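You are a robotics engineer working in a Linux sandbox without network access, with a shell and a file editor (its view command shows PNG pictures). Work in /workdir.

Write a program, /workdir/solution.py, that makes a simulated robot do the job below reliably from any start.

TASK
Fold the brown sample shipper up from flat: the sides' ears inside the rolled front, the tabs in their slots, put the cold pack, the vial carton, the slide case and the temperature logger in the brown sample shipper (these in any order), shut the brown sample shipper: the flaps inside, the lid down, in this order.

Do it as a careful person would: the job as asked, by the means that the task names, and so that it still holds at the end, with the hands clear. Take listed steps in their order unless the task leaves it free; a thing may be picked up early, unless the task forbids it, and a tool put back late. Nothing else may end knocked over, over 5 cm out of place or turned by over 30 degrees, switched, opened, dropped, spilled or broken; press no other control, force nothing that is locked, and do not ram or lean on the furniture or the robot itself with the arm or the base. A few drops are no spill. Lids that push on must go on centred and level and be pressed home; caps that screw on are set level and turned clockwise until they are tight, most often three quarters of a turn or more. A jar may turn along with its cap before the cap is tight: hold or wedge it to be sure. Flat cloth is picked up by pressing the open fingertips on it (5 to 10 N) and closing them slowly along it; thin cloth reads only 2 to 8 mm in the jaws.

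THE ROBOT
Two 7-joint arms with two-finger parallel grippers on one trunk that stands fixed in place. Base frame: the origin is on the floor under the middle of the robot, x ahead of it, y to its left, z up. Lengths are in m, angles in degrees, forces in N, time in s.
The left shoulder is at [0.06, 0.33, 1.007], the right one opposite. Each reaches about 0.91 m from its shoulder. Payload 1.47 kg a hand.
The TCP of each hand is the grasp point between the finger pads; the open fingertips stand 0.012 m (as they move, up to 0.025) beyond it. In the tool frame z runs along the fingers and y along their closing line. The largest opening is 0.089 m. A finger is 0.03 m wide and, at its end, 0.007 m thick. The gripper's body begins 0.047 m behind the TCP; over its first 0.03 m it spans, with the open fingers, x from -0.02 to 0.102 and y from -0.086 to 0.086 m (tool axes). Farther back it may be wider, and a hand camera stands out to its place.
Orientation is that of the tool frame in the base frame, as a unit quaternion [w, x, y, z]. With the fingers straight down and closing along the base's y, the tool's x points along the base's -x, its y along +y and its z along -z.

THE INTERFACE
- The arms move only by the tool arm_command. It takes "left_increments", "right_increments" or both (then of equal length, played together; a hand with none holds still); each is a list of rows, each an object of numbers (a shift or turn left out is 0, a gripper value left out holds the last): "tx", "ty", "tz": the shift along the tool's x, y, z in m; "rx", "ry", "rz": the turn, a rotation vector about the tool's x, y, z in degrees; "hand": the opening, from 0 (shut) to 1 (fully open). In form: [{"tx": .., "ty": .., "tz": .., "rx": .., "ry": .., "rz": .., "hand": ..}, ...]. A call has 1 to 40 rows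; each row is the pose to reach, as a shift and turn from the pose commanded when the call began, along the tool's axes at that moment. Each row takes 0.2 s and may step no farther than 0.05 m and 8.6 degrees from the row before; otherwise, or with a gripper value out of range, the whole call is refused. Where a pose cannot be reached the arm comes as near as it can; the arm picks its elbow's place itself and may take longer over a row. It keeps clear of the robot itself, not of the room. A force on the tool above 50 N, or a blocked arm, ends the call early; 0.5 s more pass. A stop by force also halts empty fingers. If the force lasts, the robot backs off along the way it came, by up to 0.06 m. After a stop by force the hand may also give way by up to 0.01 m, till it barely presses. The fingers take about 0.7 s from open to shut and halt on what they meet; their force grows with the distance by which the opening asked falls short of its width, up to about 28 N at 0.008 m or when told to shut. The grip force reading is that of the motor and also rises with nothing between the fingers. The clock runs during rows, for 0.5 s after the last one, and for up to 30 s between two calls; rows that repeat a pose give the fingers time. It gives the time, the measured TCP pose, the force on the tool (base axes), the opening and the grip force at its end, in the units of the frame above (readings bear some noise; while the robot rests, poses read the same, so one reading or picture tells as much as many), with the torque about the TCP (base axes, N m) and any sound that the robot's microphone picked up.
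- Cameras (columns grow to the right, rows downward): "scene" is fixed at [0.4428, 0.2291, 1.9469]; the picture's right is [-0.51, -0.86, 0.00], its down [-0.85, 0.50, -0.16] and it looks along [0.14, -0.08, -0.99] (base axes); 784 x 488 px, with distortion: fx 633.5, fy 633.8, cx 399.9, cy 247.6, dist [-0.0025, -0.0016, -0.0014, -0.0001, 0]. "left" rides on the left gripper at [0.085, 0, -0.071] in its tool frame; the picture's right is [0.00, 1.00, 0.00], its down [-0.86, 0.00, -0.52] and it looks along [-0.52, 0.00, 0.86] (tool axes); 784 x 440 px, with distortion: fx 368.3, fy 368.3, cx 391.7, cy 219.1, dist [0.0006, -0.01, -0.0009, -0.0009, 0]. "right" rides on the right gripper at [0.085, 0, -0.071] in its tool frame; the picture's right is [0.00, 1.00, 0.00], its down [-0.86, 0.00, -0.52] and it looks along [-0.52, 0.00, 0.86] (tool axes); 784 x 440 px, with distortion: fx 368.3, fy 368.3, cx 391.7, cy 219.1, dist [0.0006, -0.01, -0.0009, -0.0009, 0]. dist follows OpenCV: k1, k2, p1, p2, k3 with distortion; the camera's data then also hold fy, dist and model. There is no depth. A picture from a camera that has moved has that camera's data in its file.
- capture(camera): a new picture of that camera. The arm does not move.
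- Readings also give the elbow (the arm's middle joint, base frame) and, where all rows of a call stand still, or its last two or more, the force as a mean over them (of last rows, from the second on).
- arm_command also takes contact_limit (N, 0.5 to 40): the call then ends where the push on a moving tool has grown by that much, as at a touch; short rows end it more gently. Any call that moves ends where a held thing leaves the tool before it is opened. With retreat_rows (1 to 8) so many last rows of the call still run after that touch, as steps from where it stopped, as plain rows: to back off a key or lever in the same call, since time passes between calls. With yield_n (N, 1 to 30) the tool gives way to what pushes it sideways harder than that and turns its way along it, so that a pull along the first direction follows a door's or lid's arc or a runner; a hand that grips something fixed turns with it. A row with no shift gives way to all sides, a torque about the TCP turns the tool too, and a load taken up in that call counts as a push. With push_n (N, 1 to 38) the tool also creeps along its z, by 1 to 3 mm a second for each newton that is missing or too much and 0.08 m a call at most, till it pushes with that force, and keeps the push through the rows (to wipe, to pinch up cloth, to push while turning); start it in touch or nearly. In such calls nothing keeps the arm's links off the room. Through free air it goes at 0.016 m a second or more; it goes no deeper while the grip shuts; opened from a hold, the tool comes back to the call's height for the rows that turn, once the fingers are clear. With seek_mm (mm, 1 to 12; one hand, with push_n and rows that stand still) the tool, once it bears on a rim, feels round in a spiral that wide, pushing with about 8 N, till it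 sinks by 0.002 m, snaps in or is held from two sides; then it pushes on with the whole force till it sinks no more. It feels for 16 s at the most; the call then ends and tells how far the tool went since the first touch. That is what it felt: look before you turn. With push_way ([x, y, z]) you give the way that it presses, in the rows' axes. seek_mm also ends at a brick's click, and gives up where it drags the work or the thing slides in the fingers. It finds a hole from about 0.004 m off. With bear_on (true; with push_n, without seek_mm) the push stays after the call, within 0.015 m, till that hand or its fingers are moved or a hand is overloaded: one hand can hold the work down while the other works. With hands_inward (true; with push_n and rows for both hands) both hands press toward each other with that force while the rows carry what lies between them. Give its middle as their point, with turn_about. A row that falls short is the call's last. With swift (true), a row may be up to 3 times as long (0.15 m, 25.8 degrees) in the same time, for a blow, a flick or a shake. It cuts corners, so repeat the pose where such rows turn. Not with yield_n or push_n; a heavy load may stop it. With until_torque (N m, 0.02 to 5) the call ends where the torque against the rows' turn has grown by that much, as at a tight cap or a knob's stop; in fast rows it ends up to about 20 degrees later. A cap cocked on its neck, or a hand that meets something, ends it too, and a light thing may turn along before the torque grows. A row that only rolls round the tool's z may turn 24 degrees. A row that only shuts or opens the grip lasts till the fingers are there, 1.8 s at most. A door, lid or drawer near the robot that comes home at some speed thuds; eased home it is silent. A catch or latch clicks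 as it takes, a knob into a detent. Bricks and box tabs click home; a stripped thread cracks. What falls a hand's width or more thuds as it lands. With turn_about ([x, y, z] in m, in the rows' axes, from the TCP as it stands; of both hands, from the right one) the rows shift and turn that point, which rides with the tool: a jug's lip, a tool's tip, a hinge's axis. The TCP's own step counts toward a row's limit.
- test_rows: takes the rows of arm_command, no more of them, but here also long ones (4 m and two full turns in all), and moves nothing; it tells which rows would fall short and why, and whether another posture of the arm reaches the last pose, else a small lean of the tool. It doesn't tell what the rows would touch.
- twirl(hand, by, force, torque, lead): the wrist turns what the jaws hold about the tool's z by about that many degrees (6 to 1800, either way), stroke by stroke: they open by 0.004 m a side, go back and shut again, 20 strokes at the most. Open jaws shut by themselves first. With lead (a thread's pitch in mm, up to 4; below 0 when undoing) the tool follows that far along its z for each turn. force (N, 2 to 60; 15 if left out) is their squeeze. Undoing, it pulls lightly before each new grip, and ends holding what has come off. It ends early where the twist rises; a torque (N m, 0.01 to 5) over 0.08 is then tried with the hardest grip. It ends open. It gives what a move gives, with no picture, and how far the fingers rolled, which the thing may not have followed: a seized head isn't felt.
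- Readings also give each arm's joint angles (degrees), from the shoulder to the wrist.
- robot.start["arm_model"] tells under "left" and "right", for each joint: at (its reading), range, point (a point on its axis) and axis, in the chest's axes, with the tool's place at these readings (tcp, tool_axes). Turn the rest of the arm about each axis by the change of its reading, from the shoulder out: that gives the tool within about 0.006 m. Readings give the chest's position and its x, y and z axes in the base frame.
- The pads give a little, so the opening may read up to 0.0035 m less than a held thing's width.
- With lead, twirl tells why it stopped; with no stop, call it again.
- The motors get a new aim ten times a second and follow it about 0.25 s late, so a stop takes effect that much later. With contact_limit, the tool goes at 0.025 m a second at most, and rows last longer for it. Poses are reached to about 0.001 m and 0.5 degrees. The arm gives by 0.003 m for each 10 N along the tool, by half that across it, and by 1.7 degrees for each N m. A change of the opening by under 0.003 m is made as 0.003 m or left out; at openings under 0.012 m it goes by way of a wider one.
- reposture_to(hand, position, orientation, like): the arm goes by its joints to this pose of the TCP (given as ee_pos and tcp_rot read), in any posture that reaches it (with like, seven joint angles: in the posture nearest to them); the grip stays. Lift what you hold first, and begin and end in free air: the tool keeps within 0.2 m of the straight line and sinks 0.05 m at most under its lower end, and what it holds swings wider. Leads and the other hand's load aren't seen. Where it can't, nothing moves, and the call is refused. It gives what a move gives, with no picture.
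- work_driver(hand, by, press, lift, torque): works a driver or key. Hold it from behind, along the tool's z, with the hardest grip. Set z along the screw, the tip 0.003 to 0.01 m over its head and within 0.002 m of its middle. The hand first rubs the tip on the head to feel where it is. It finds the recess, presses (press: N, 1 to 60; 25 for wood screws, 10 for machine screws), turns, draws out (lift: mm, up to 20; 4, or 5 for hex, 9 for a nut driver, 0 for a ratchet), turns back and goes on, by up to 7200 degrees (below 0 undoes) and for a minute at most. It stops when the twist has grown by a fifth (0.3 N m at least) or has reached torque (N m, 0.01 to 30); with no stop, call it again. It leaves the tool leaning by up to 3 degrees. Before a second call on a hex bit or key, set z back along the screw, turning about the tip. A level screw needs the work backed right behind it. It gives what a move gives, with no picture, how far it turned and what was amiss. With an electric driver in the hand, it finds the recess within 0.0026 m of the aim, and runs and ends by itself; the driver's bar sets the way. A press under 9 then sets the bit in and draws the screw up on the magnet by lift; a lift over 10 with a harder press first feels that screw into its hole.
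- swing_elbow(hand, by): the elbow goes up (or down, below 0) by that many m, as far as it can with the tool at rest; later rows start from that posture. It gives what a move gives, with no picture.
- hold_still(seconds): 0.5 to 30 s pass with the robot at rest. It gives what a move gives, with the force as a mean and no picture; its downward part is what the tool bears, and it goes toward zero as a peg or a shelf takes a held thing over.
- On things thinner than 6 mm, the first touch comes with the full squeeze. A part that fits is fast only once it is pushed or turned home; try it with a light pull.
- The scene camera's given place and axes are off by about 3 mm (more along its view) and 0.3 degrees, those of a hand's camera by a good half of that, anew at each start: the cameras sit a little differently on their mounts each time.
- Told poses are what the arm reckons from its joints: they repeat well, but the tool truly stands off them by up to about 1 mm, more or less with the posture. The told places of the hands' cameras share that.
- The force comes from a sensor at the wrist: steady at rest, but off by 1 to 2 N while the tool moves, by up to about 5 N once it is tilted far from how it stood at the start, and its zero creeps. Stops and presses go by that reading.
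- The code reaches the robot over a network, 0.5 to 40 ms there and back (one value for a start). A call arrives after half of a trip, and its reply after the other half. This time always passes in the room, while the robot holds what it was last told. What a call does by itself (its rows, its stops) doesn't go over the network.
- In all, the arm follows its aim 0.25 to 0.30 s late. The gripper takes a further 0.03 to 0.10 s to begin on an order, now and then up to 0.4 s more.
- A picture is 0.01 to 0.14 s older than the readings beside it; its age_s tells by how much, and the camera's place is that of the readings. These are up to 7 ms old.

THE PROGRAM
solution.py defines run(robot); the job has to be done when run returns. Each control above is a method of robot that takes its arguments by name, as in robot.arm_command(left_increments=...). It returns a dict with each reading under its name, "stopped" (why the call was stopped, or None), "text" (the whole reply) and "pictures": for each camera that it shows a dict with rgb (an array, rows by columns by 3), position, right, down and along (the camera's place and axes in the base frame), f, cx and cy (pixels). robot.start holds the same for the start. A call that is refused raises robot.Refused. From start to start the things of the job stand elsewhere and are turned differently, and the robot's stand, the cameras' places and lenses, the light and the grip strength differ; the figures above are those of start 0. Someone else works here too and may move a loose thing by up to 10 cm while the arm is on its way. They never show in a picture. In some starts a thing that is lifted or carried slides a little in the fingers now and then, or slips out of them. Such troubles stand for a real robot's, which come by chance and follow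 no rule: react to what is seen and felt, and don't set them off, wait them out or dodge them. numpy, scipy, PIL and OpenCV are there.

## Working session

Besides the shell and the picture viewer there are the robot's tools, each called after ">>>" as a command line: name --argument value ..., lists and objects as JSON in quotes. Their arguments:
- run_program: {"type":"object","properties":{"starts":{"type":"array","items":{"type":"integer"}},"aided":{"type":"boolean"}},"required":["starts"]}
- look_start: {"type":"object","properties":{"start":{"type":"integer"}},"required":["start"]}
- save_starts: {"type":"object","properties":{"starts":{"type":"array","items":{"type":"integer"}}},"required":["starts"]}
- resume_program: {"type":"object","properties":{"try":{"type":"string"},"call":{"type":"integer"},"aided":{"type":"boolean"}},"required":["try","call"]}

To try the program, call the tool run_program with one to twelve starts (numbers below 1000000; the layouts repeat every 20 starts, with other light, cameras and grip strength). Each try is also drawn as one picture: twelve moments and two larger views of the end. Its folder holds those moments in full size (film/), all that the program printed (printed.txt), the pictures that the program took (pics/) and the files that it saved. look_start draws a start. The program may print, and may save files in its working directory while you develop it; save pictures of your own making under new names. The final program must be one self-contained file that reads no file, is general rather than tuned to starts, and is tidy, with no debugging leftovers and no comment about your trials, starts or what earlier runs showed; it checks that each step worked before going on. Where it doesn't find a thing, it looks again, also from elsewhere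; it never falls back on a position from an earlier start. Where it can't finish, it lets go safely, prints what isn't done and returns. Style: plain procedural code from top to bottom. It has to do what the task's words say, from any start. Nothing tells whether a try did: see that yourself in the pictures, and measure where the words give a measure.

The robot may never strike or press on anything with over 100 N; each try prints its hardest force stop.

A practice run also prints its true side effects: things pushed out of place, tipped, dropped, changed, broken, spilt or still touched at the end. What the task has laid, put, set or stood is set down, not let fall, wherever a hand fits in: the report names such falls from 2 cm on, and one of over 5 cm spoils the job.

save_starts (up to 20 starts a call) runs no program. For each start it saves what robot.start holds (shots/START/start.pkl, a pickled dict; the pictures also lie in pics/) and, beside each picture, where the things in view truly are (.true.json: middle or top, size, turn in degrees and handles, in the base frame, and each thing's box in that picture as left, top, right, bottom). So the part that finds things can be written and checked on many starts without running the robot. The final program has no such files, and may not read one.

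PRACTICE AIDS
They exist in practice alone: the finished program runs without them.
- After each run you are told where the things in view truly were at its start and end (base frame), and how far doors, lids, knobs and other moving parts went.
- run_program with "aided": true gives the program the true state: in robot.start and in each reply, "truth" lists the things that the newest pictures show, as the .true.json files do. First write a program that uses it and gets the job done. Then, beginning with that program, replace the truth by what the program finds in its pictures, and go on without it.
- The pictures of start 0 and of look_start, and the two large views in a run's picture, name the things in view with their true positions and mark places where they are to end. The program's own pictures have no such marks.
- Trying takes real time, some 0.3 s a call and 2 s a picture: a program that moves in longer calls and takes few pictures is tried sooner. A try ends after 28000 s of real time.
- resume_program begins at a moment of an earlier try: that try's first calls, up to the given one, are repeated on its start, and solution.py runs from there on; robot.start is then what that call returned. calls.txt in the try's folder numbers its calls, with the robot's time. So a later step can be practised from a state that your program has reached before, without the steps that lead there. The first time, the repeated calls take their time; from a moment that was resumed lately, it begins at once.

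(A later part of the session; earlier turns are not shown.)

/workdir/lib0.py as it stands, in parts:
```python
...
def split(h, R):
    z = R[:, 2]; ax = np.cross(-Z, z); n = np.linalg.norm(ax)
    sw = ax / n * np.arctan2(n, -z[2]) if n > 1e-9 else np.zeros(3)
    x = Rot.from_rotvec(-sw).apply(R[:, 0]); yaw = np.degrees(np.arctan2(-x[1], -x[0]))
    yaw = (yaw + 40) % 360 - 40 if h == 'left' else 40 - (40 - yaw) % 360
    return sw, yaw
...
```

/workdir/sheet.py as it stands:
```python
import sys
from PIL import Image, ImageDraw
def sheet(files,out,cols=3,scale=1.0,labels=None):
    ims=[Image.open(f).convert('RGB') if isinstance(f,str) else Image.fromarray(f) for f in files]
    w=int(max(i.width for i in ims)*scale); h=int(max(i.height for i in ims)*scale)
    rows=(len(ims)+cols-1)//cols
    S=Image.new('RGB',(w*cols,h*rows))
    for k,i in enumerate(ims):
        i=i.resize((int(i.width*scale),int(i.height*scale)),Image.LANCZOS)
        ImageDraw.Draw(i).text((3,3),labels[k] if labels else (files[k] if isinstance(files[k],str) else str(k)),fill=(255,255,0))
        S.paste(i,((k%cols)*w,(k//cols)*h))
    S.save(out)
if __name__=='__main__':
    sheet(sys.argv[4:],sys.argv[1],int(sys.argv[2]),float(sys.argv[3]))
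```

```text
truly, at the start (base frame, m): brown sample shipper middle [0.373, 0.161, 0.851], turned 11.0 degrees; cold pack middle [0.322, -0.082, 0.858], turned -117.0 degrees; brown sample shipper inside top [0.372, 0.162, 0.853], turned 11.0 degrees; vial carton middle [0.406, -0.13, 0.861], turned -76.0 degrees; slide case middle [0.479, -0.101, 0.858], turned -93.0 degrees; temperature logger middle [0.559, -0.108, 0.858], turned 85.0 degrees; brown sample shipper inner wall middle [0.404, -0.002, 0.851], turned to 0.0 degrees (shut 90.0, open 0.0); brown sample shipper left side middle [0.275, 0.142, 0.851], turned to 0.0 degrees (shut 90.0, open 0.0); brown sample shipper wall top middle [0.4, 0.023, 0.851], turned to 0.0 degrees (shut 90.0, open 0.0); brown sample shipper front wall middle [0.395, 0.049, 0.851], turned to -0.0 degrees (shut 90.0, open 0.0); brown sample shipper right side middle [0.47, 0.18, 0.851], turned to 0.0 degrees (shut 90.0, open 0.0); brown sample shipper back wall middle [0.351, 0.273, 0.851], turned to -0.0 degrees (shut 90.0, open 0.0); pipette plunger middle [0.64, -0.35, 1.096], slid to -0.0 (shut 0.0, open 0.014); brown sample shipper left front ear middle [0.298, 0.027, 0.851], turned to -0.0 degrees (shut 90.0, open 0.0); brown sample shipper left back ear middle [0.254, 0.253, 0.851], turned to 0.0 degrees (shut 90.0, open 0.0); brown sample shipper right front ear middle [0.492, 0.065, 0.851], turned to -0.0 degrees (shut 90.0, open 0.0)
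truly, at the end (base frame, m): brown sample shipper middle [0.365, -0.108, 0.851], turned -2.0 degrees; brown sample shipper inside top [0.365, -0.107, 0.853], turned -2.0 degrees; brown sample shipper wall top middle [0.363, -0.197, 0.897], turned to 90.1 degrees (shut 90.0, open 0.0); thumb nut middle [0.351, -0.453, 0.876], turned -90.0 degrees; brown sample shipper front wall middle [0.363, -0.2, 0.874], turned to 89.3 degrees (shut 90.0, open 0.0); brown sample shipper left front ear middle [0.315, -0.195, 0.874], turned to 89.6 degrees (shut 90.0, open 0.0); brown sample shipper inner wall middle [0.363, -0.193, 0.874], turned to 89.0 degrees (shut 90.0, open 0.0); brown sample shipper lid flap middle [0.363, -0.186, 0.874], turned to 100.4 degrees (shut 90.0, open 0.0); thumb nut middle [0.435, -0.453, 0.876], turned -90.0 degrees; thermometer middle [0.519, -0.453, 0.904], turned -90.0 degrees; purple vial middle [0.351, -0.495, 0.876], turned -90.0 degrees; red vial middle [0.393, -0.495, 0.876], turned -90.0 degrees; pipette plunger middle [0.64, -0.35, 1.096], slid to -0.0 (shut 0.0, open 0.014); yellow vial middle [0.435, -0.495, 0.876], turned -90.0 degrees; brown sample shipper lid middle [0.365, -0.104, 0.894], turned to 91.0 degrees (shut 90.0, open 0.0); hand pipette middle [0.64, -0.35, 0.985], turned -90.0 degrees
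truly, parts that move: brown sample shipper inner wall turns from 90 (shut) to 0 (open) degrees: 0 at the start, 0 to 137.2 on the way, 89 at the end; brown sample shipper left side turns from 90 (shut) to 0 (open) degrees: 0 at the start, -0.1 to 138.7 on the way, 89.3 at the end; brown sample shipper wall top turns from 90 (shut) to 0 (open) degrees: 0 at the start, 0 to 92.2 on the way, 90.1 at the end; brown sample shipper front wall turns from 90 (shut) to 0 (open) degrees: -0 at the start, -0.1 to 90.8 on the way, 89.3 at the end; brown sample shipper right side turns from 90 (shut) to 0 (open) degrees: 0 at the start, 0 to 137.5 on the way, 89.3 at the end; brown sample shipper back wall turns from 90 (shut) to 0 (open) degrees: -0 at the start, -1.9 to 90.6 on the way, 90.6 at the end; pipette plunger slides from 0 (shut) to 14 (open) mm: -0 at the start, -0 to -0 on the way, -0 at the end; brown sample shipper left front ear turns from 90 (shut) to 0 (open) degrees: -0 at the start, -8.9 to 163 on the way, 89.6 at the end
The shipper is folded, loaded and shut.

start 439: the program ran to its end; ended at 843 s after 544 calls; force stops 0; side effects: none; picture: runs/071_start439/film.png
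truly, at the start (base frame, m): brown sample shipper middle [0.465, 0.198, 0.851], turned 0.0 degrees; cold pack middle [0.414, -0.04, 0.858], turned -74.0 degrees; brown sample shipper inside top [0.465, 0.2, 0.853], turned 0.0 degrees; vial carton middle [0.506, -0.083, 0.861], turned -88.0 degrees; slide case middle [0.571, -0.143, 0.858], turned -96.0 degrees; temperature logger middle [0.645, -0.132, 0.858], turned -81.0 degrees; brown sample shipper left front ear middle [0.366, 0.081, 0.851], turned to -0.0 degrees (shut 90.0, open 0.0); brown sample shipper left side middle [0.366, 0.198, 0.851], turned to -0.0 degrees (shut 90.0, open 0.0); brown sample shipper front wall middle [0.465, 0.084, 0.851], turned to -0.0 degrees (shut 90.0, open 0.0); brown sample shipper wall top middle [0.465, 0.058, 0.851], turned to 0.0 degrees (shut 90.0, open 0.0); brown sample shipper inner wall middle [0.465, 0.033, 0.851], turned to 0.0 degrees (shut 90.0, open 0.0); brown sample shipper left back ear middle [0.366, 0.312, 0.851], turned to 0.0 degrees (shut 90.0, open 0.0); brown sample shipper right front ear middle [0.564, 0.082, 0.851], turned to -0.0 degrees (shut 90.0, open 0.0); brown sample shipper right side middle [0.564, 0.198, 0.851], turned to 0.0 degrees (shut 90.0, open 0.0); brown sample shipper back wall middle [0.465, 0.313, 0.851], turned to -0.0 degrees (shut 90.0, open 0.0); brown sample shipper right back ear middle [0.564, 0.312, 0.851], turned to 0.0 degrees (shut 90.0, open 0.0)
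truly, at the end (base frame, m): brown sample shipper middle [0.458, -0.106, 0.851], turned 0.0 degrees; brown sample shipper inside top [0.458, -0.105, 0.853], turned 0.0 degrees; brown sample shipper wall top middle [0.457, -0.195, 0.896], turned to 92.0 degrees (shut 90.0, open 0.0); brown sample shipper left front ear middle [0.409, -0.194, 0.874], turned to 89.6 degrees (shut 90.0, open 0.0); thumb nut middle [0.451, -0.453, 0.876], turned -90.0 degrees; brown sample shipper front wall middle [0.457, -0.198, 0.874], turned to 89.4 degrees (shut 90.0, open 0.0); brown sample shipper inner wall middle [0.457, -0.191, 0.874], turned to 87.1 degrees (shut 90.0, open 0.0); brown sample shipper lid flap middle [0.457, -0.185, 0.875], turned to 98.9 degrees (shut 90.0, open 0.0); purple vial middle [0.451, -0.495, 0.876], turned -90.0 degrees; brown sample shipper left lid wing middle [0.385, -0.104, 0.877], turned to 87.5 degrees (shut 90.0, open 0.0); brown sample shipper left side middle [0.381, -0.106, 0.874], turned to 89.4 degrees (shut 90.0, open 0.0); red vial middle [0.493, -0.495, 0.876], turned -90.0 degrees; thumb nut middle [0.535, -0.453, 0.876], turned -90.0 degrees; brown sample shipper lid middle [0.458, -0.102, 0.895], turned to 90.7 degrees (shut 90.0, open 0.0); yellow vial middle [0.535, -0.495, 0.876], turned -90.0 degrees; blue vial middle [0.493, -0.537, 0.876], turned -90.0 degrees
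truly, parts that move: brown sample shipper left front ear turns from 90 (shut) to 0 (open) degrees: -0 at the start, -8.5 to 162.8 on the way, 89.6 at the end; brown sample shipper left side turns from 90 (shut) to 0 (open) degrees: -0 at the start, -0.1 to 138.5 on the way, 89.4 at the end; brown sample shipper front wall turns from 90 (shut) to 0 (open) degrees: -0 at the start, -0.1 to 90.8 on the way, 89.4 at the end; brown sample shipper wall top turns from 90 (shut) to 0 (open) degrees: 0 at the start, 0 to 94 on the way, 92 at the end; brown sample shipper inner wall turns from 90 (shut) to 0 (open) degrees: 0 at the start, 0 to 140.1 on the way, 87.1 at the end; brown sample shipper left back ear turns from 90 (shut) to 0 (open) degrees: 0 at the start, -8.4 to 160.9 on the way, 91.3 at the end; brown sample shipper right front ear turns from 90 (shut) to 0 (open) degrees: -0 at the start, -4.9 to 160.6 on the way, 89.6 at the end; brown sample shipper right side turns from 90 (shut) to 0 (open) degrees: 0 at the start, 0 to 136.8 on the way, 89.3 at the end
Trouble: stopped in row 6 (left hand): the held thing left the tool; the commanded pose is now the measured one.
The shipper is folded, loaded and shut.
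```

```bash
cd /workdir && cmp solution.py bak/solution_070.py && echo same && python3 endv.py v/e2.png 071_start421,541,-166 071_start422,420,-106 071_start425,540,-166 071_start429,512,-104 071_start432,391,-105 071_start433,379,-106 071_start434,473,-103 071_start437,483,-104 071_start438,365,-108 071_start439,458,-106 && ls -la v/e2.png && cat endv.py
```

```text
same
-rw-r--r-- 1 agent agent 1908552 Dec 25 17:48 v/e2.png
import sys, glob, re, json, os, cv2, numpy as np, dev
exec(''.join(open(f).read() for f in ['core.py', 'see.py']))
# for each run: the shipper before shutting (scene camera) and at the end (right and left cameras), cropped around the given place
def crop(f, p, half=130):
    pic = dev.load(f); fr = np.column_stack([pic[k] for k in ('right', 'down', 'along')])
    l = (np.array(p) - np.array(pic['position']) * 1000) @ fr
    c, r, h = pic['f'] * l[0] / l[2] + pic['cx'], pic['f'] * l[1] / l[2] + pic['cy'], pic['f'] * half / l[2]
    M = np.array([[125 / h, 0, 125 - c * 125 / h], [0, 125 / h, 125 - r * 125 / h]])
    return cv2.warpAffine(pic['rgb'][..., ::-1].copy(), M, (250, 250), flags=cv2.INTER_CUBIC)
tiles = []
for arg in sys.argv[2:]:
    run, x, y = arg.split(','); run = 'runs/' + run; p = (float(x), float(y), 875)
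    sc, ri, le = (sorted(glob.glob(run + '/pics/*_%s.png' % c)) for c in ('scene', 'right', 'left'))
    row = [crop(sc[-2], p), crop(ri[-1], p, 150), crop(le[-1], p, 150)]
    cv2.putText(row[0], run[-3:], (4, 18), 0, 0.6, (0, 0, 255), 2)
    tiles.append(np.hstack(row))
if len(tiles) % 2: tiles.append(np.zeros_like(tiles[0]))
cv2.imwrite(sys.argv[1], np.vstack([np.hstack(tiles[i:i + 2]) for i in range(0, len(tiles), 2)]))
```

```bash
cd /workdir && for s in 429 433 439; do echo == $s; ls runs/071_start$s; cat runs/071_start$s/printed.txt | tail -20; grep -n -i -E "stop|left the|force|thud" runs/071_start$s/calls.txt | head -20; done; wc solution.py
```

```text
== 429
calls.txt
film
film.png
pics
printed.txt
solution.py
The shipper is folded, loaded and shut.
== 433
calls.txt
film
film.png
pics
printed.txt
solution.py
Trouble: stopped in row 2 (left hand): the force on the tool passed its limit at 52 N (the readings are from after the stop); the commanded pose is now the measured one.
The shipper is folded, loaded and shut.
== 439
calls.txt
film
film.png
pics
printed.txt
solution.py
Trouble: stopped in row 6 (left hand): the held thing left the tool; the commanded pose is now the measured one.
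The shipper is folded, loaded and shut.
 1379  8789 63201 solution.py
```

View /workdir/v/e2.png

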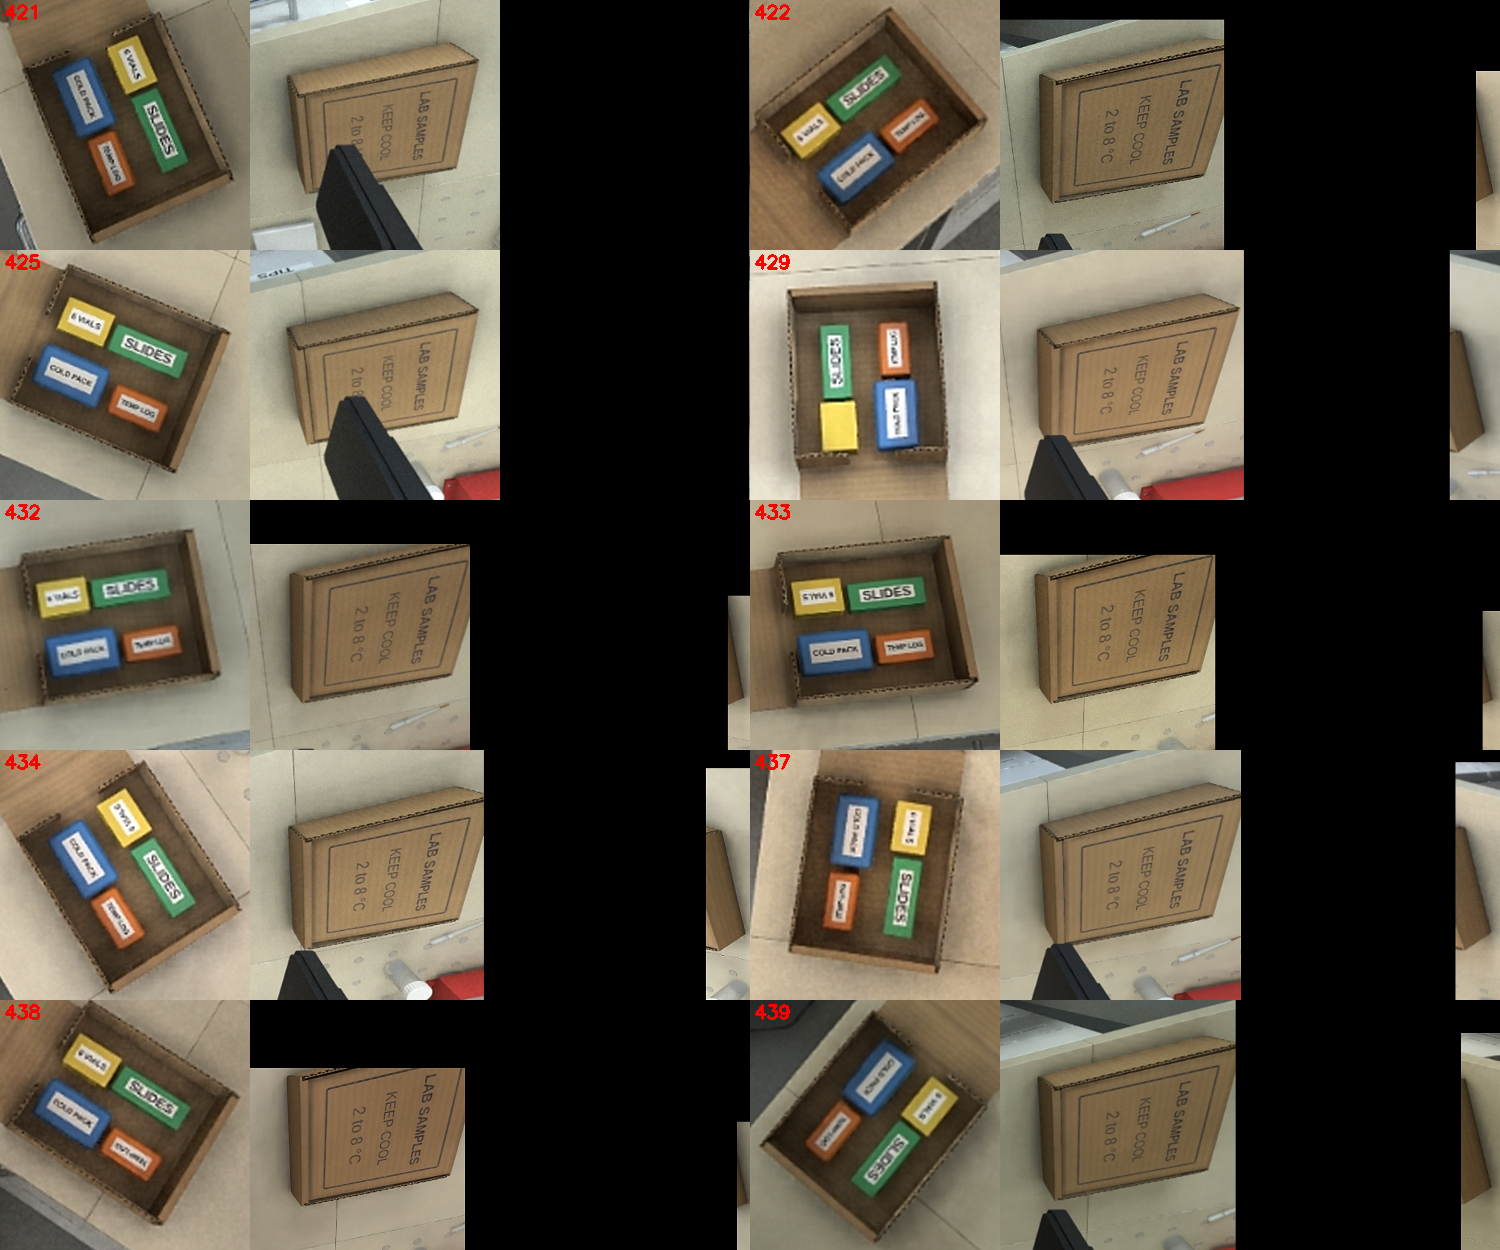

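```bash
cd /workdir && ls runs/071_start429/pics | tr '\n' ' '; echo; head -5 runs/071_start429/calls.txt; wc -l runs/071_start429/calls.txt; grep -n capture runs/071_start429/calls.txt | cut -c1-100
```

```text
000_left.json 000_left.png 000_right.json 000_right.png 000_scene.json 000_scene.png 003_scene.json 003_scene.png 004_left.json 004_left.png 005_right.json 005_right.png 008_left.json 008_left.png 009_right.json 009_right.png 014_right.json 014_right.png 020_scene.json 020_scene.png 021_left.json 021_left.png 022_right.json 022_right.png 029_scene.json 029_scene.png 030_left.json 030_left.png 031_right.json 031_right.png 073_scene.json 073_scene.png 074_left.json 074_left.png 075_right.json 075_right.png 083_scene.json 083_scene.png 084_left.json 084_left.png 085_right.json 085_right.png 118_scene.json 118_scene.png 119_left.json 119_left.png 120_right.json 120_right.png 139_scene.json 139_scene.png 140_left.json 140_left.png 141_right.json 141_right.png 150_scene.json 150_scene.png 151_left.json 151_left.png 152_right.json 152_right.png 234_scene.json 234_scene.png 235_left.json 235_left.png 236_right.json 236_right.png 237_scene.json 237_scene.png 238_left.json 238_left.png 239_right.json 239_right.png 295_scene.json 295_scene.png 296_left.json 296_left.png 297_right.json 297_right.png 300_right.json 300_right.png 309_right.json 309_right.png 314_scene.json 314_scene.png 315_left.json 315_left.png 316_right.json 316_right.png 319_right.json 319_right.png 328_right.json 328_right.png 334_scene.json 334_scene.png 335_left.json 335_left.png 336_right.json 336_right.png 339_right.json 339_right.png 347_right.json 347_right.png 353_scene.json 353_scene.png 354_left.json 354_left.png 355_right.json 355_right.png 358_left.json 358_left.png 360_left.json 360_left.png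 362_left.json 362_left.png 364_left.json 364_left.png 366_left.json 366_left.png 367_scene.json 367_scene.png 373_right.json 373_right.png 375_right.json 375_right.png 377_right.json 377_right.png 379_right.json 379_right.png 381_right.json 381_right.png 382_scene.json 382_scene.png 396_scene.json 396_scene.png 397_left.json 397_left.png 398_right.json 398_right.png 401_right.json 401_right.png 403_right.json 403_right.png 405_right.json 405_right.png 407_right.json 407_right.png 409_right.json 409_right.png 410_scene.json 410_scene.png 413_right.json 413_right.png 415_right.json 415_right.png 417_right.json 417_right.png 419_right.json 419_right.png 421_right.json 421_right.png 422_scene.json 422_scene.png 435_scene.json 435_scene.png 436_left.json 436_left.png 437_right.json 437_right.png 440_right.json 440_right.png 442_right.json 442_right.png 444_right.json 444_right.png 446_right.json 446_right.png 448_right.json 448_right.png 449_scene.json 449_scene.png 458_right.json 458_right.png 460_right.json 460_right.png 462_right.json 462_right.png 464_right.json 464_right.png 466_right.json 466_right.png 467_scene.json 467_scene.png 474_scene.json 474_scene.png 475_left.json 475_left.png 476_right.json 476_right.png 477_scene.json 477_scene.png 478_left.json 478_left.png 479_right.json 479_right.png 487_scene.json 487_scene.png 488_left.json 488_left.png 489_right.json 489_right.png 496_scene.json 496_scene.png 497_left.json 497_left.png 498_right.json 498_right.png 530_scene.json 530_scene.png 531_left.json 531_left.png 532_right.json 532_right.png 538_scene.json 538_scene.png 539_left.json 539_left.png 540_right.json 540_right.png 574_scene.json 574_scene.png 575_left.json 575_left.png 576_right.json 576_right.png 584_scene.json 584_scene.png 585_left.json 585_left.png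 586_right.json 586_right.png 618_scene.json 618_scene.png 619_left.json 619_left.png 620_right.json 620_right.png 621_scene.json 621_scene.png 622_left.json 622_left.png 623_right.json 623_right.png 671_scene.json 671_scene.png 672_left.json 672_left.png 673_right.json 673_right.png 
1 1.7 s reposture_to
2 2.9 s reposture_to
3 2.9 s capture
4 3.0 s capture
5 3.0 s capture
631 runs/071_start429/calls.txt
3:3 2.9 s capture
4:4 3.0 s capture
5:5 3.0 s capture
7:7 9.3 s capture
8:8 9.4 s capture
12:12 19.7 s capture
16:16 27.2 s capture
17:17 27.2 s capture
18:18 27.3 s capture
24:24 35.2 s capture
25:25 35.3 s capture
26:26 35.3 s capture
60:60 84.3 s capture
61:61 84.3 s capture
62:62 84.4 s capture
69:69 93.3 s capture
70:70 93.4 s capture
71:71 93.4 s capture
98:98 136.3 s capture
99:99 136.4 s capture
100:100 136.4 s capture
116:116 174.6 s capture
117:117 174.6 s capture
118:118 174.7 s capture
126:126 199.4 s capture
127:127 199.5 s capture
128:128 199.5 s capture
203:203 306.9 s capture
204:204 306.9 s capture
205:205 307.0 s capture
206:206 307.2 s capture
207:207 307.3 s capture
208:208 307.3 s capture
260:260 393.1 s capture
261:261 393.1 s capture
262:262 393.1 s capture
265:265 407.7 s capture
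273:273 420.6 s capture
278:278 427.1 s capture
279:279 427.1 s capture
280:280 427.2 s capture
283:283 438.8 s capture
291:291 451.9 s capture
297:297 459.4 s capture
298:298 459.5 s capture
299:299 459.5 s capture
302:302 468.3 s capture
310:310 481.5 s capture
315:315 488.1 s capture
316:316 488.2 s capture
317:317 488.2 s capture
320:320 495.4 s capture
322:322 497.0 s capture
324:324 498.2 s capture
326:326 499.2 s capture
328:328 500.4 s capture
329:329 500.5 s capture
335:335 512.6 s capture
337:337 514.1 s capture
339:339 515.3 s capture
341:341 516.9 s capture
343:343 518.3 s capture
344:344 518.3 s capture
358:358 542.6 s capture
359:359 542.7 s capture
360:360 542.7 s capture
363:363 549.1 s capture
365:365 550.7 s capture
367:367 551.9 s capture
369:369 553.5 s capture
371:371 554.9 s capture
372:372 555.0 s capture
375:375 564.4 s capture
377:377 565.9 s capture
379:379 567.1 s capture
381:381 568.3 s capture
383:383 570.3 s capture
384:384 570.4 s capture
397:397 597.3 s capture
398:398 597.3 s capture
399:399 597.4 s capture
402:402 603.6 s capture
404:404 604.6 s capture
406:406 605.8 s capture
408:408 607.4 s capture
410:410 608.8 s capture
411:411 608.9 s capture
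420:420 624.8 s capture
422:422 626.3 s capture
424:424 627.3 s capture
426:426 628.5 s capture
428:428 629.6 s capture
429:429 629.6 s capture
436:436 639.4 s capture
437:437 639.4 s capture
438:438 639.5 s capture
439:439 639.7 s capture
440:440 639.8 s capture
441:441 639.8 s capture
449:449 662.2 s capture
450:450 662.2 s capture
451:451 662.3 s capture
458:458 671.6 s capture
459:459 671.7 s capture
460:460 671.7 s capture
491:491 709.2 s capture
492:492 709.3 s capture
493:493 709.3 s capture
499:499 717.6 s capture
500:500 717.6 s capture
501:501 717.6 s capture
534:534 761.8 s capture
535:535 761.8 s capture
536:536 761.8 s capture
544:544 772.6 s capture
545:545 772.7 s capture
546:546 772.7 s capture
577:577 826.2 s capture
578:578 826.2 s capture
579:579 826.3 s capture
580:580 826.6 s capture
581:581 826.6 s capture
582:582 826.6 s capture
629:629 904.5 s capture
630:630 904.5 s capture
631:631 904.5 s capture
```

View /workdir/runs/071_start429/film.png

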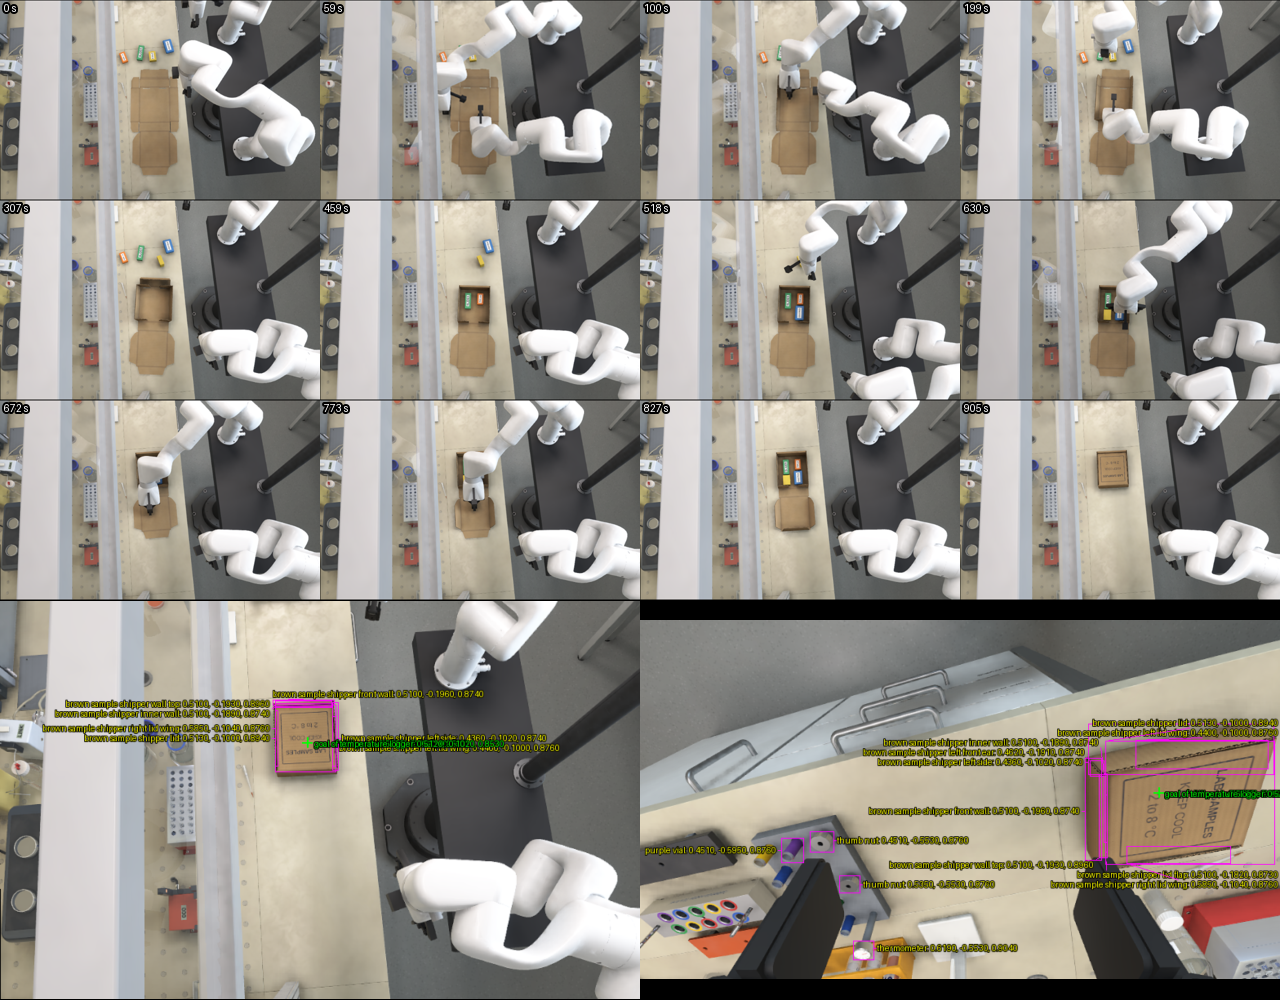

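```bash
cd /workdir && cat load.py
```

```text
def outside(points, half):
    """How far points lie outside a rectangle around the origin; below 0 inside it."""
    out = np.abs(points[..., :2]) - half
    return np.linalg.norm(np.maximum(out, 0), axis=-1) + np.minimum(out.max(-1), 0)


def clearance(points, places):
    """How far these points of the base frame stay from the items at these places."""
    apart = [outside((points - (x, y, 0)) @ rot(Z, yaw), np.divide(ITEMS[name]['size'][:2], 2)).min() for name, (x, y, yaw) in places.items()]
    return min(apart, default=99)


def find_items():
    """The places of all items; those that are loaded go along with the shipper."""
    places = {name: vec(*to_base((*ITEMS[name]['spot'], 0))[:2], S['place'][2] + 90) for name in S['loaded']}
    return places | {name: fit(S['pictures'], name, look_for(name, S['pictures']))[0] for name in ITEMS if name not in places}


def in_shipper_frame(place):
    return to_box((place[0], place[1], TABLE)), rot(Z, place[2] - S['place'][2]) @ U


def from_walls(place):
    return outside(in_shipper_frame(place)[0], WALLS)


def survey(hand, name, near):
    """An item's place from pictures taken around it; notes how high and at what slant it lies."""
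    (p, R), pictures = S['aim'][hand], []
    for by in ((0, 0, 0), (0, 90, 0), (80, 0, 0), (0, -90, 0)):
        move({hand: in_reach(hand, (vec(*(p + R @ by)[:2], TABLE + 135), R, OPEN))})
        pictures.append(take_picture(hand))
    middle, frame = free_pose(pictures + [take_picture('scene')], name, vec(near[0], near[1], TABLE + 20))
    move({hand: (p, R, None)})
    up, high = S['turn'].T @ frame[:, 2] * np.sign(frame[2, 2]), middle[2] - TABLE
    if high > ITEMS[name]['size'][2] / 2 + 3 * (from_walls(middle) < 0) + 4.5:
        S['askew'][name] = (max(high - 10, 3), up)
    along = frame[:, 0] if abs(frame[2, 0]) < abs(frame[2, 1]) else np.cross(frame[:, 1], Z)
    surveyed(name, middle, frame)  #DBG
    return vec(middle[0], middle[1], np.degrees(np.arctan2(along[1], along[0])))


def close_look(hand, name, near):
    """An item's place in a new picture of the hand's camera, taken from the label in the middle of its top."""
    picture, around, (length, width, height) = take_picture(hand), np.arange(-150, 150, 1.5), ITEMS[name]['size']
    guess, score = search(picture, name, near[0] + around, near[1] + around, range(0, 180, 6))
    if score < LEAST_MATCH[name]:
        raise Trouble('the %s is not under the hand' % name)
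    S['askew'].pop(name, None)
    x, y = (np.arange(-side / 2 - 6, side / 2 + 6, 0.4) for side in (length, width))
    top = placed(grid(x, y, height + 3 * (from_walls(guess) < 0)), guess)
    coloured = likeness(picture, chroma_of(picture, top), name)[0] > 0.5
    for outline in cv2.findContours(coloured.astype(np.uint8), cv2.RETR_LIST, cv2.CHAIN_APPROX_NONE)[0]:
        (column, row), sides, turn = cv2.minAreaRect(outline)
        if np.abs(0.4 * np.sort(sides) - (0.5 * width, 0.72 * length)).max() < 3.5:
            middle = placed(vec(x[0] + 0.4 * row, y[0] + 0.4 * column, 0), guess)
            seen_item(name, vec(middle[0], middle[1], guess[2] - (turn + 45) % 90 + 45), score, np.round(0.4 * np.sort(sides) - (0.5 * width, 0.72 * length), 1))  #DBG
            return vec(middle[0], middle[1], guess[2] - (turn + 45) % 90 + 45)
    seen_item(name, guess, score, 'NO LABEL')  #DBG
    return survey(hand, name, guess)


def grip_pose(grip, end, high, gap=None):
    """The pose that holds an item high over one end of its way, the hand's top leaning away from the camera's side."""
    centre, camera, lean = grip[end]
    R = rot(np.cross(camera, W), lean) @ axes(-W, camera)
    point = centre + W * (4.5 + 15 * abs(sind(lean)) + high) + camera * 5 * sind(lean)
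    return in_reach(grip['hand'], pose(point, R, (0, 0, tip_z(grip['width'])), gap), FULL_REACH + 5)


def grip_point(name, centre, along):
    """Where the fingers take an item; one that lies askew is taken higher up and away from the walls."""
    if name not in S['askew']:
        return centre
    return max((centre + by * along for by in (0, 10, -10)), key=lambda point: min(abs(outside(point, WALLS)), 40)) + W * S['askew'][name][0]


def wrist_room(hand, R):
    """How many degrees this orientation is from the ends of the wrist's range."""
    yaw = lean_and_yaw(hand, R)[1] * (1 if hand == 'left' else -1)
    return min(yaw, 315 - yaw)


def finger_room(name, side):
    """How far the fingers stay from the walls and the other items when they take this one by its width (side 1) or its length (0)."""
    half, others = ITEMS[name]['size'][side] / 2, {other: place for other, place in S['items'].items() if other != name}
    fingers = placed(grid((-15, 0, 15), (-half - 18, -half - 7, half + 7, half + 18), 0) @ rot(Z, 90 - 90 * side), S['items'][name])
    return min(clearance(fingers, others), np.abs(outside((fingers - S['origin']) @ S['turn'], WALLS)).min() - 10)


def free_table(name):
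    """A place before the shipper where an item can be set down on its way."""
    others = {other: place for other, place in S['items'].items() if other != name}
    u = max((0, 40, -40, 80), key=lambda u: min(0, clearance(placed(grid((u - 40, u, u + 40), (-185, -150, -115), 0), S['place']), others)))
    return vec(u, -150, 0)


def plan_grip(name, side, goal, steepest):
    """The hand, the least lean and the camera's side at both ends with which an arm takes an item and lays it flat at its goal."""
    plans, (centre, along) = [], in_shipper_frame(S['items'][name] + (0, 0, 90 - 90 * side))
    centre, up = grip_point(name, centre, along), S['askew'].get(name, (0, W))[1]
    for hand, lean, here, there in product(OTHER, range(-15, steepest + 1, 5), (along, -along), (V, -V)):
        level = lean + np.degrees(np.arctan2(up @ here, up[2]))
        tipped = np.clip(level, -15, 45 if there[1] > 0 else steepest if name not in S['askew'] else 15)
        grip = {'hand': hand, 'width': ITEMS[name]['size'][side], 'from': (centre, here, lean), 'to': (goal, there, tipped)}
        ends = [grip_pose(grip, 'from', 30), grip_pose(grip, 'to', 60)]
        far = max(stretch(hand, p, R) for p, R, _ in ends)
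        if far < FULL_REACH and all(wrist_room(hand, R) > 0 for _, R, _ in ends) and abs(up @ np.cross(W, along)) < 0.7:
            yaws = [lean_and_yaw(hand, R)[1] for _, R, _ in ends]
            cost = abs(lean) + abs(level - tipped) + 0.03 * (np.ptp(yaws) + np.abs(yaws).max()) + 4 * (hand == 'left') + 0.3 * max(0, far - REACH)
            plans.append((cost, grip))
    return min(plans, key=lambda plan: plan[0])[1] if plans else None


def choose_grip(name):
    """A grip that takes an item to its spot, or else one that brings it to the free table before the shipper."""
    choices = [(1, vec(*ITEMS[name]['spot'], 3), 30), (1, free_table(name), 45), (0, free_table(name), 45)][name in S['askew']:]
    for choice in sorted(choices, key=lambda choice: -min(finger_room(name, choice[0]), -5)):
        grip = plan_grip(name, *choice)
        if grip:
            return grip
    raise Trouble('the %s is out of reach' % name)


def make_way(hand):
    side = 1 if hand == 'left' else -1
    aside = vec(300, 470 * side, 1130)
    if np.linalg.norm(S['aim'][hand][0] - aside) > 5:
        park(hand)
        move({hand: (aside, rot(Z, 50 * side) @ DOWN, OPEN)})


def pick_up(name):
    """Looks at an item from close by and grips it."""
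    for _ in range(4):
        grip, before, askew = choose_grip(name), S['items'][name], name in S['askew']
        hand, width, (_, here, lean) = grip['hand'], grip['width'], grip['from']
        log(name, hand, grip['from'], grip['to'], width, round(finger_room(name, 1)))  #DBG
        make_way(OTHER[hand])
        move({hand: [grip_pose(grip, 'from', high, width + 10) for high in (115, 80)]})
        S['missed'].setdefault(name, []).append(before)
        place = S['items'][name] = close_look(hand, name, before)
        del S['missed'][name]
        if np.linalg.norm((place - before)[:2]) < 15 and abs(sind(place[2] - before[2])) < 0.25 and askew == (name in S['askew']):
            break
    else:
        raise Trouble('the %s does not stay in place' % name)
    centre, along = in_shipper_frame(place)
    here = max((rot(W, turn) @ along for turn in (0, 90, 180, 270)), key=lambda way: way @ here)
    grip['from'] = (grip_point(name, centre, here), here, lean)
    move({hand: grip_pose(grip, 'from', 55 if askew or from_walls(place) < 70 else 24, width + 10)})
    if move({hand: grip_pose(grip, 'from', 0)}, contact_limit=4):
        st('met', where(hand, vec(0, 0, tip_z(width))))  #DBG
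        move({hand: shifted(hand, (0, 0, 0), width + 3)})
        if move({hand: grip_pose(grip, 'from', 0)}, contact_limit=8):
            raise Trouble('the fingers met something on the way to the %s' % name)
    move({hand: grip_pose(grip, 'from', 0, width - 9)})
    st('grip', opening(hand))  #DBG
    check_grip(grip, name)
    return grip


def check_grip(grip, name):
    if abs(opening(grip['hand']) - grip['width'] + 1) > 4:
        raise Trouble('the %s is not in the fingers' % name)


def lower_item(grip, name, way):
    """Carries an item along this way and lowers it till it rests; gives how far above its goal that is."""
    move({grip['hand']: way}, step=30, carrying=True)
    st('over', opening(grip['hand']))  #DBG
    check_grip(grip, name)
    move({grip['hand']: grip_pose(grip, 'to', -3.5)}, carrying=True, contact_limit=3)
    st('down', opening(grip['hand']), where(grip['hand'], vec(0, 0, tip_z(grip['width']))))  #DBG
    return (measured(grip['hand'])[0] - grip_pose(grip, 'to', 0)[0])[2]


def carry(name):
    """Sets an item down at its spot in the shipper, or before the shipper; true if it is the spot."""
    grip = pick_up(name)
    hand, (goal, there, lean) = grip['hand'], grip['to']
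    S['carrier'], high, at_spot = hand, 95 if name in S['askew'] else 58, goal[2] > 0
    grip['wall'] = (vec(goal[0], -150, 0), there, lean)
    low = grip['from'][0][1] < -170 and name not in S['askew']
    way = [('from', 8), ('from', 28), ('wall', high)] if low else [('from', 8), ('from', high - grip['from'][0][2] / 2)]
    if lower_item(grip, name, [grip_pose(grip, *point) for point in way + [('to', high - goal[2])]]) > 12 and at_spot:
        S['loaded'], at_spot, over = [], False, grip_pose(grip, 'to', 85)
        grip['to'] = (free_table(name), there, lean)
        lower_item(grip, name, [over, grip_pose(grip, 'to', 85)])
    move({hand: shifted(hand, (0, 0, 0), grip['width'] + 6)})
    S['carrier'] = None
    S['askew'].pop(name, None)
    move({hand: grip_pose(grip, 'to', 80)}, step=20)
    if at_spot:
        S['items'][name] = close_look(hand, name, to_base(goal))
    return at_spot and name not in S['askew']


def load_items():
    """Takes first what lies in or near the shipper, then what leaves the fingers most room."""
    while S['carries'] < 18:
        S['items'], S['carries'] = find_items(), S['carries'] + 1
        left = [name for name in ITEMS if name not in S['loaded']]
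        name = max(left, key=lambda name: (-np.digitize(from_walls(S['items'][name]), (0, 85)), finger_room(name, 1)))
        laid = carry(name)
        rest()
        look()
        centre, along = in_shipper_frame(S['items'][name])
        if laid and np.linalg.norm(centre[:2] - ITEMS[name]['spot']) < 7 and abs(along[0]) < 0.15:
            S['loaded'].append(name)
        if len(S['loaded']) == len(ITEMS):
            return
    raise Trouble('not all items are at their spots')
```

```bash
cd /workdir && cat > /tmp/c429.py <<'E'
import glob, cv2, numpy as np, sys
sys.path.insert(0,'/workdir')
import dev
fs = sorted(glob.glob('runs/071_start429/pics/*_scene.png'))
tiles=[]
for f in fs:
    n=int(f.split('/')[-1][:3])
    if n>478: break
    im=cv2.imread(f)
    c=im[80:330,270:470]
    c=cv2.resize(c,None,fx=1.2,fy=1.2,interpolation=cv2.INTER_CUBIC)
    cv2.putText(c,str(n),(4,18),0,0.6,(0,0,255),2)
    tiles.append(c)
while len(tiles)%6: tiles.append(np.zeros_like(tiles[0]))
cv2.imwrite('v/s429.png',np.vstack([np.hstack(tiles[i:i+6]) for i in range(0,len(tiles),6)]))
E
python3 /tmp/c429.py; python3 sheet.py v/h429.png 3 0.62 runs/071_start429/pics/{005_right,239_right,358_left,373_right,381_right,401_right,413_right,440_right,458_right}.png
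```

```text
(no output)
```

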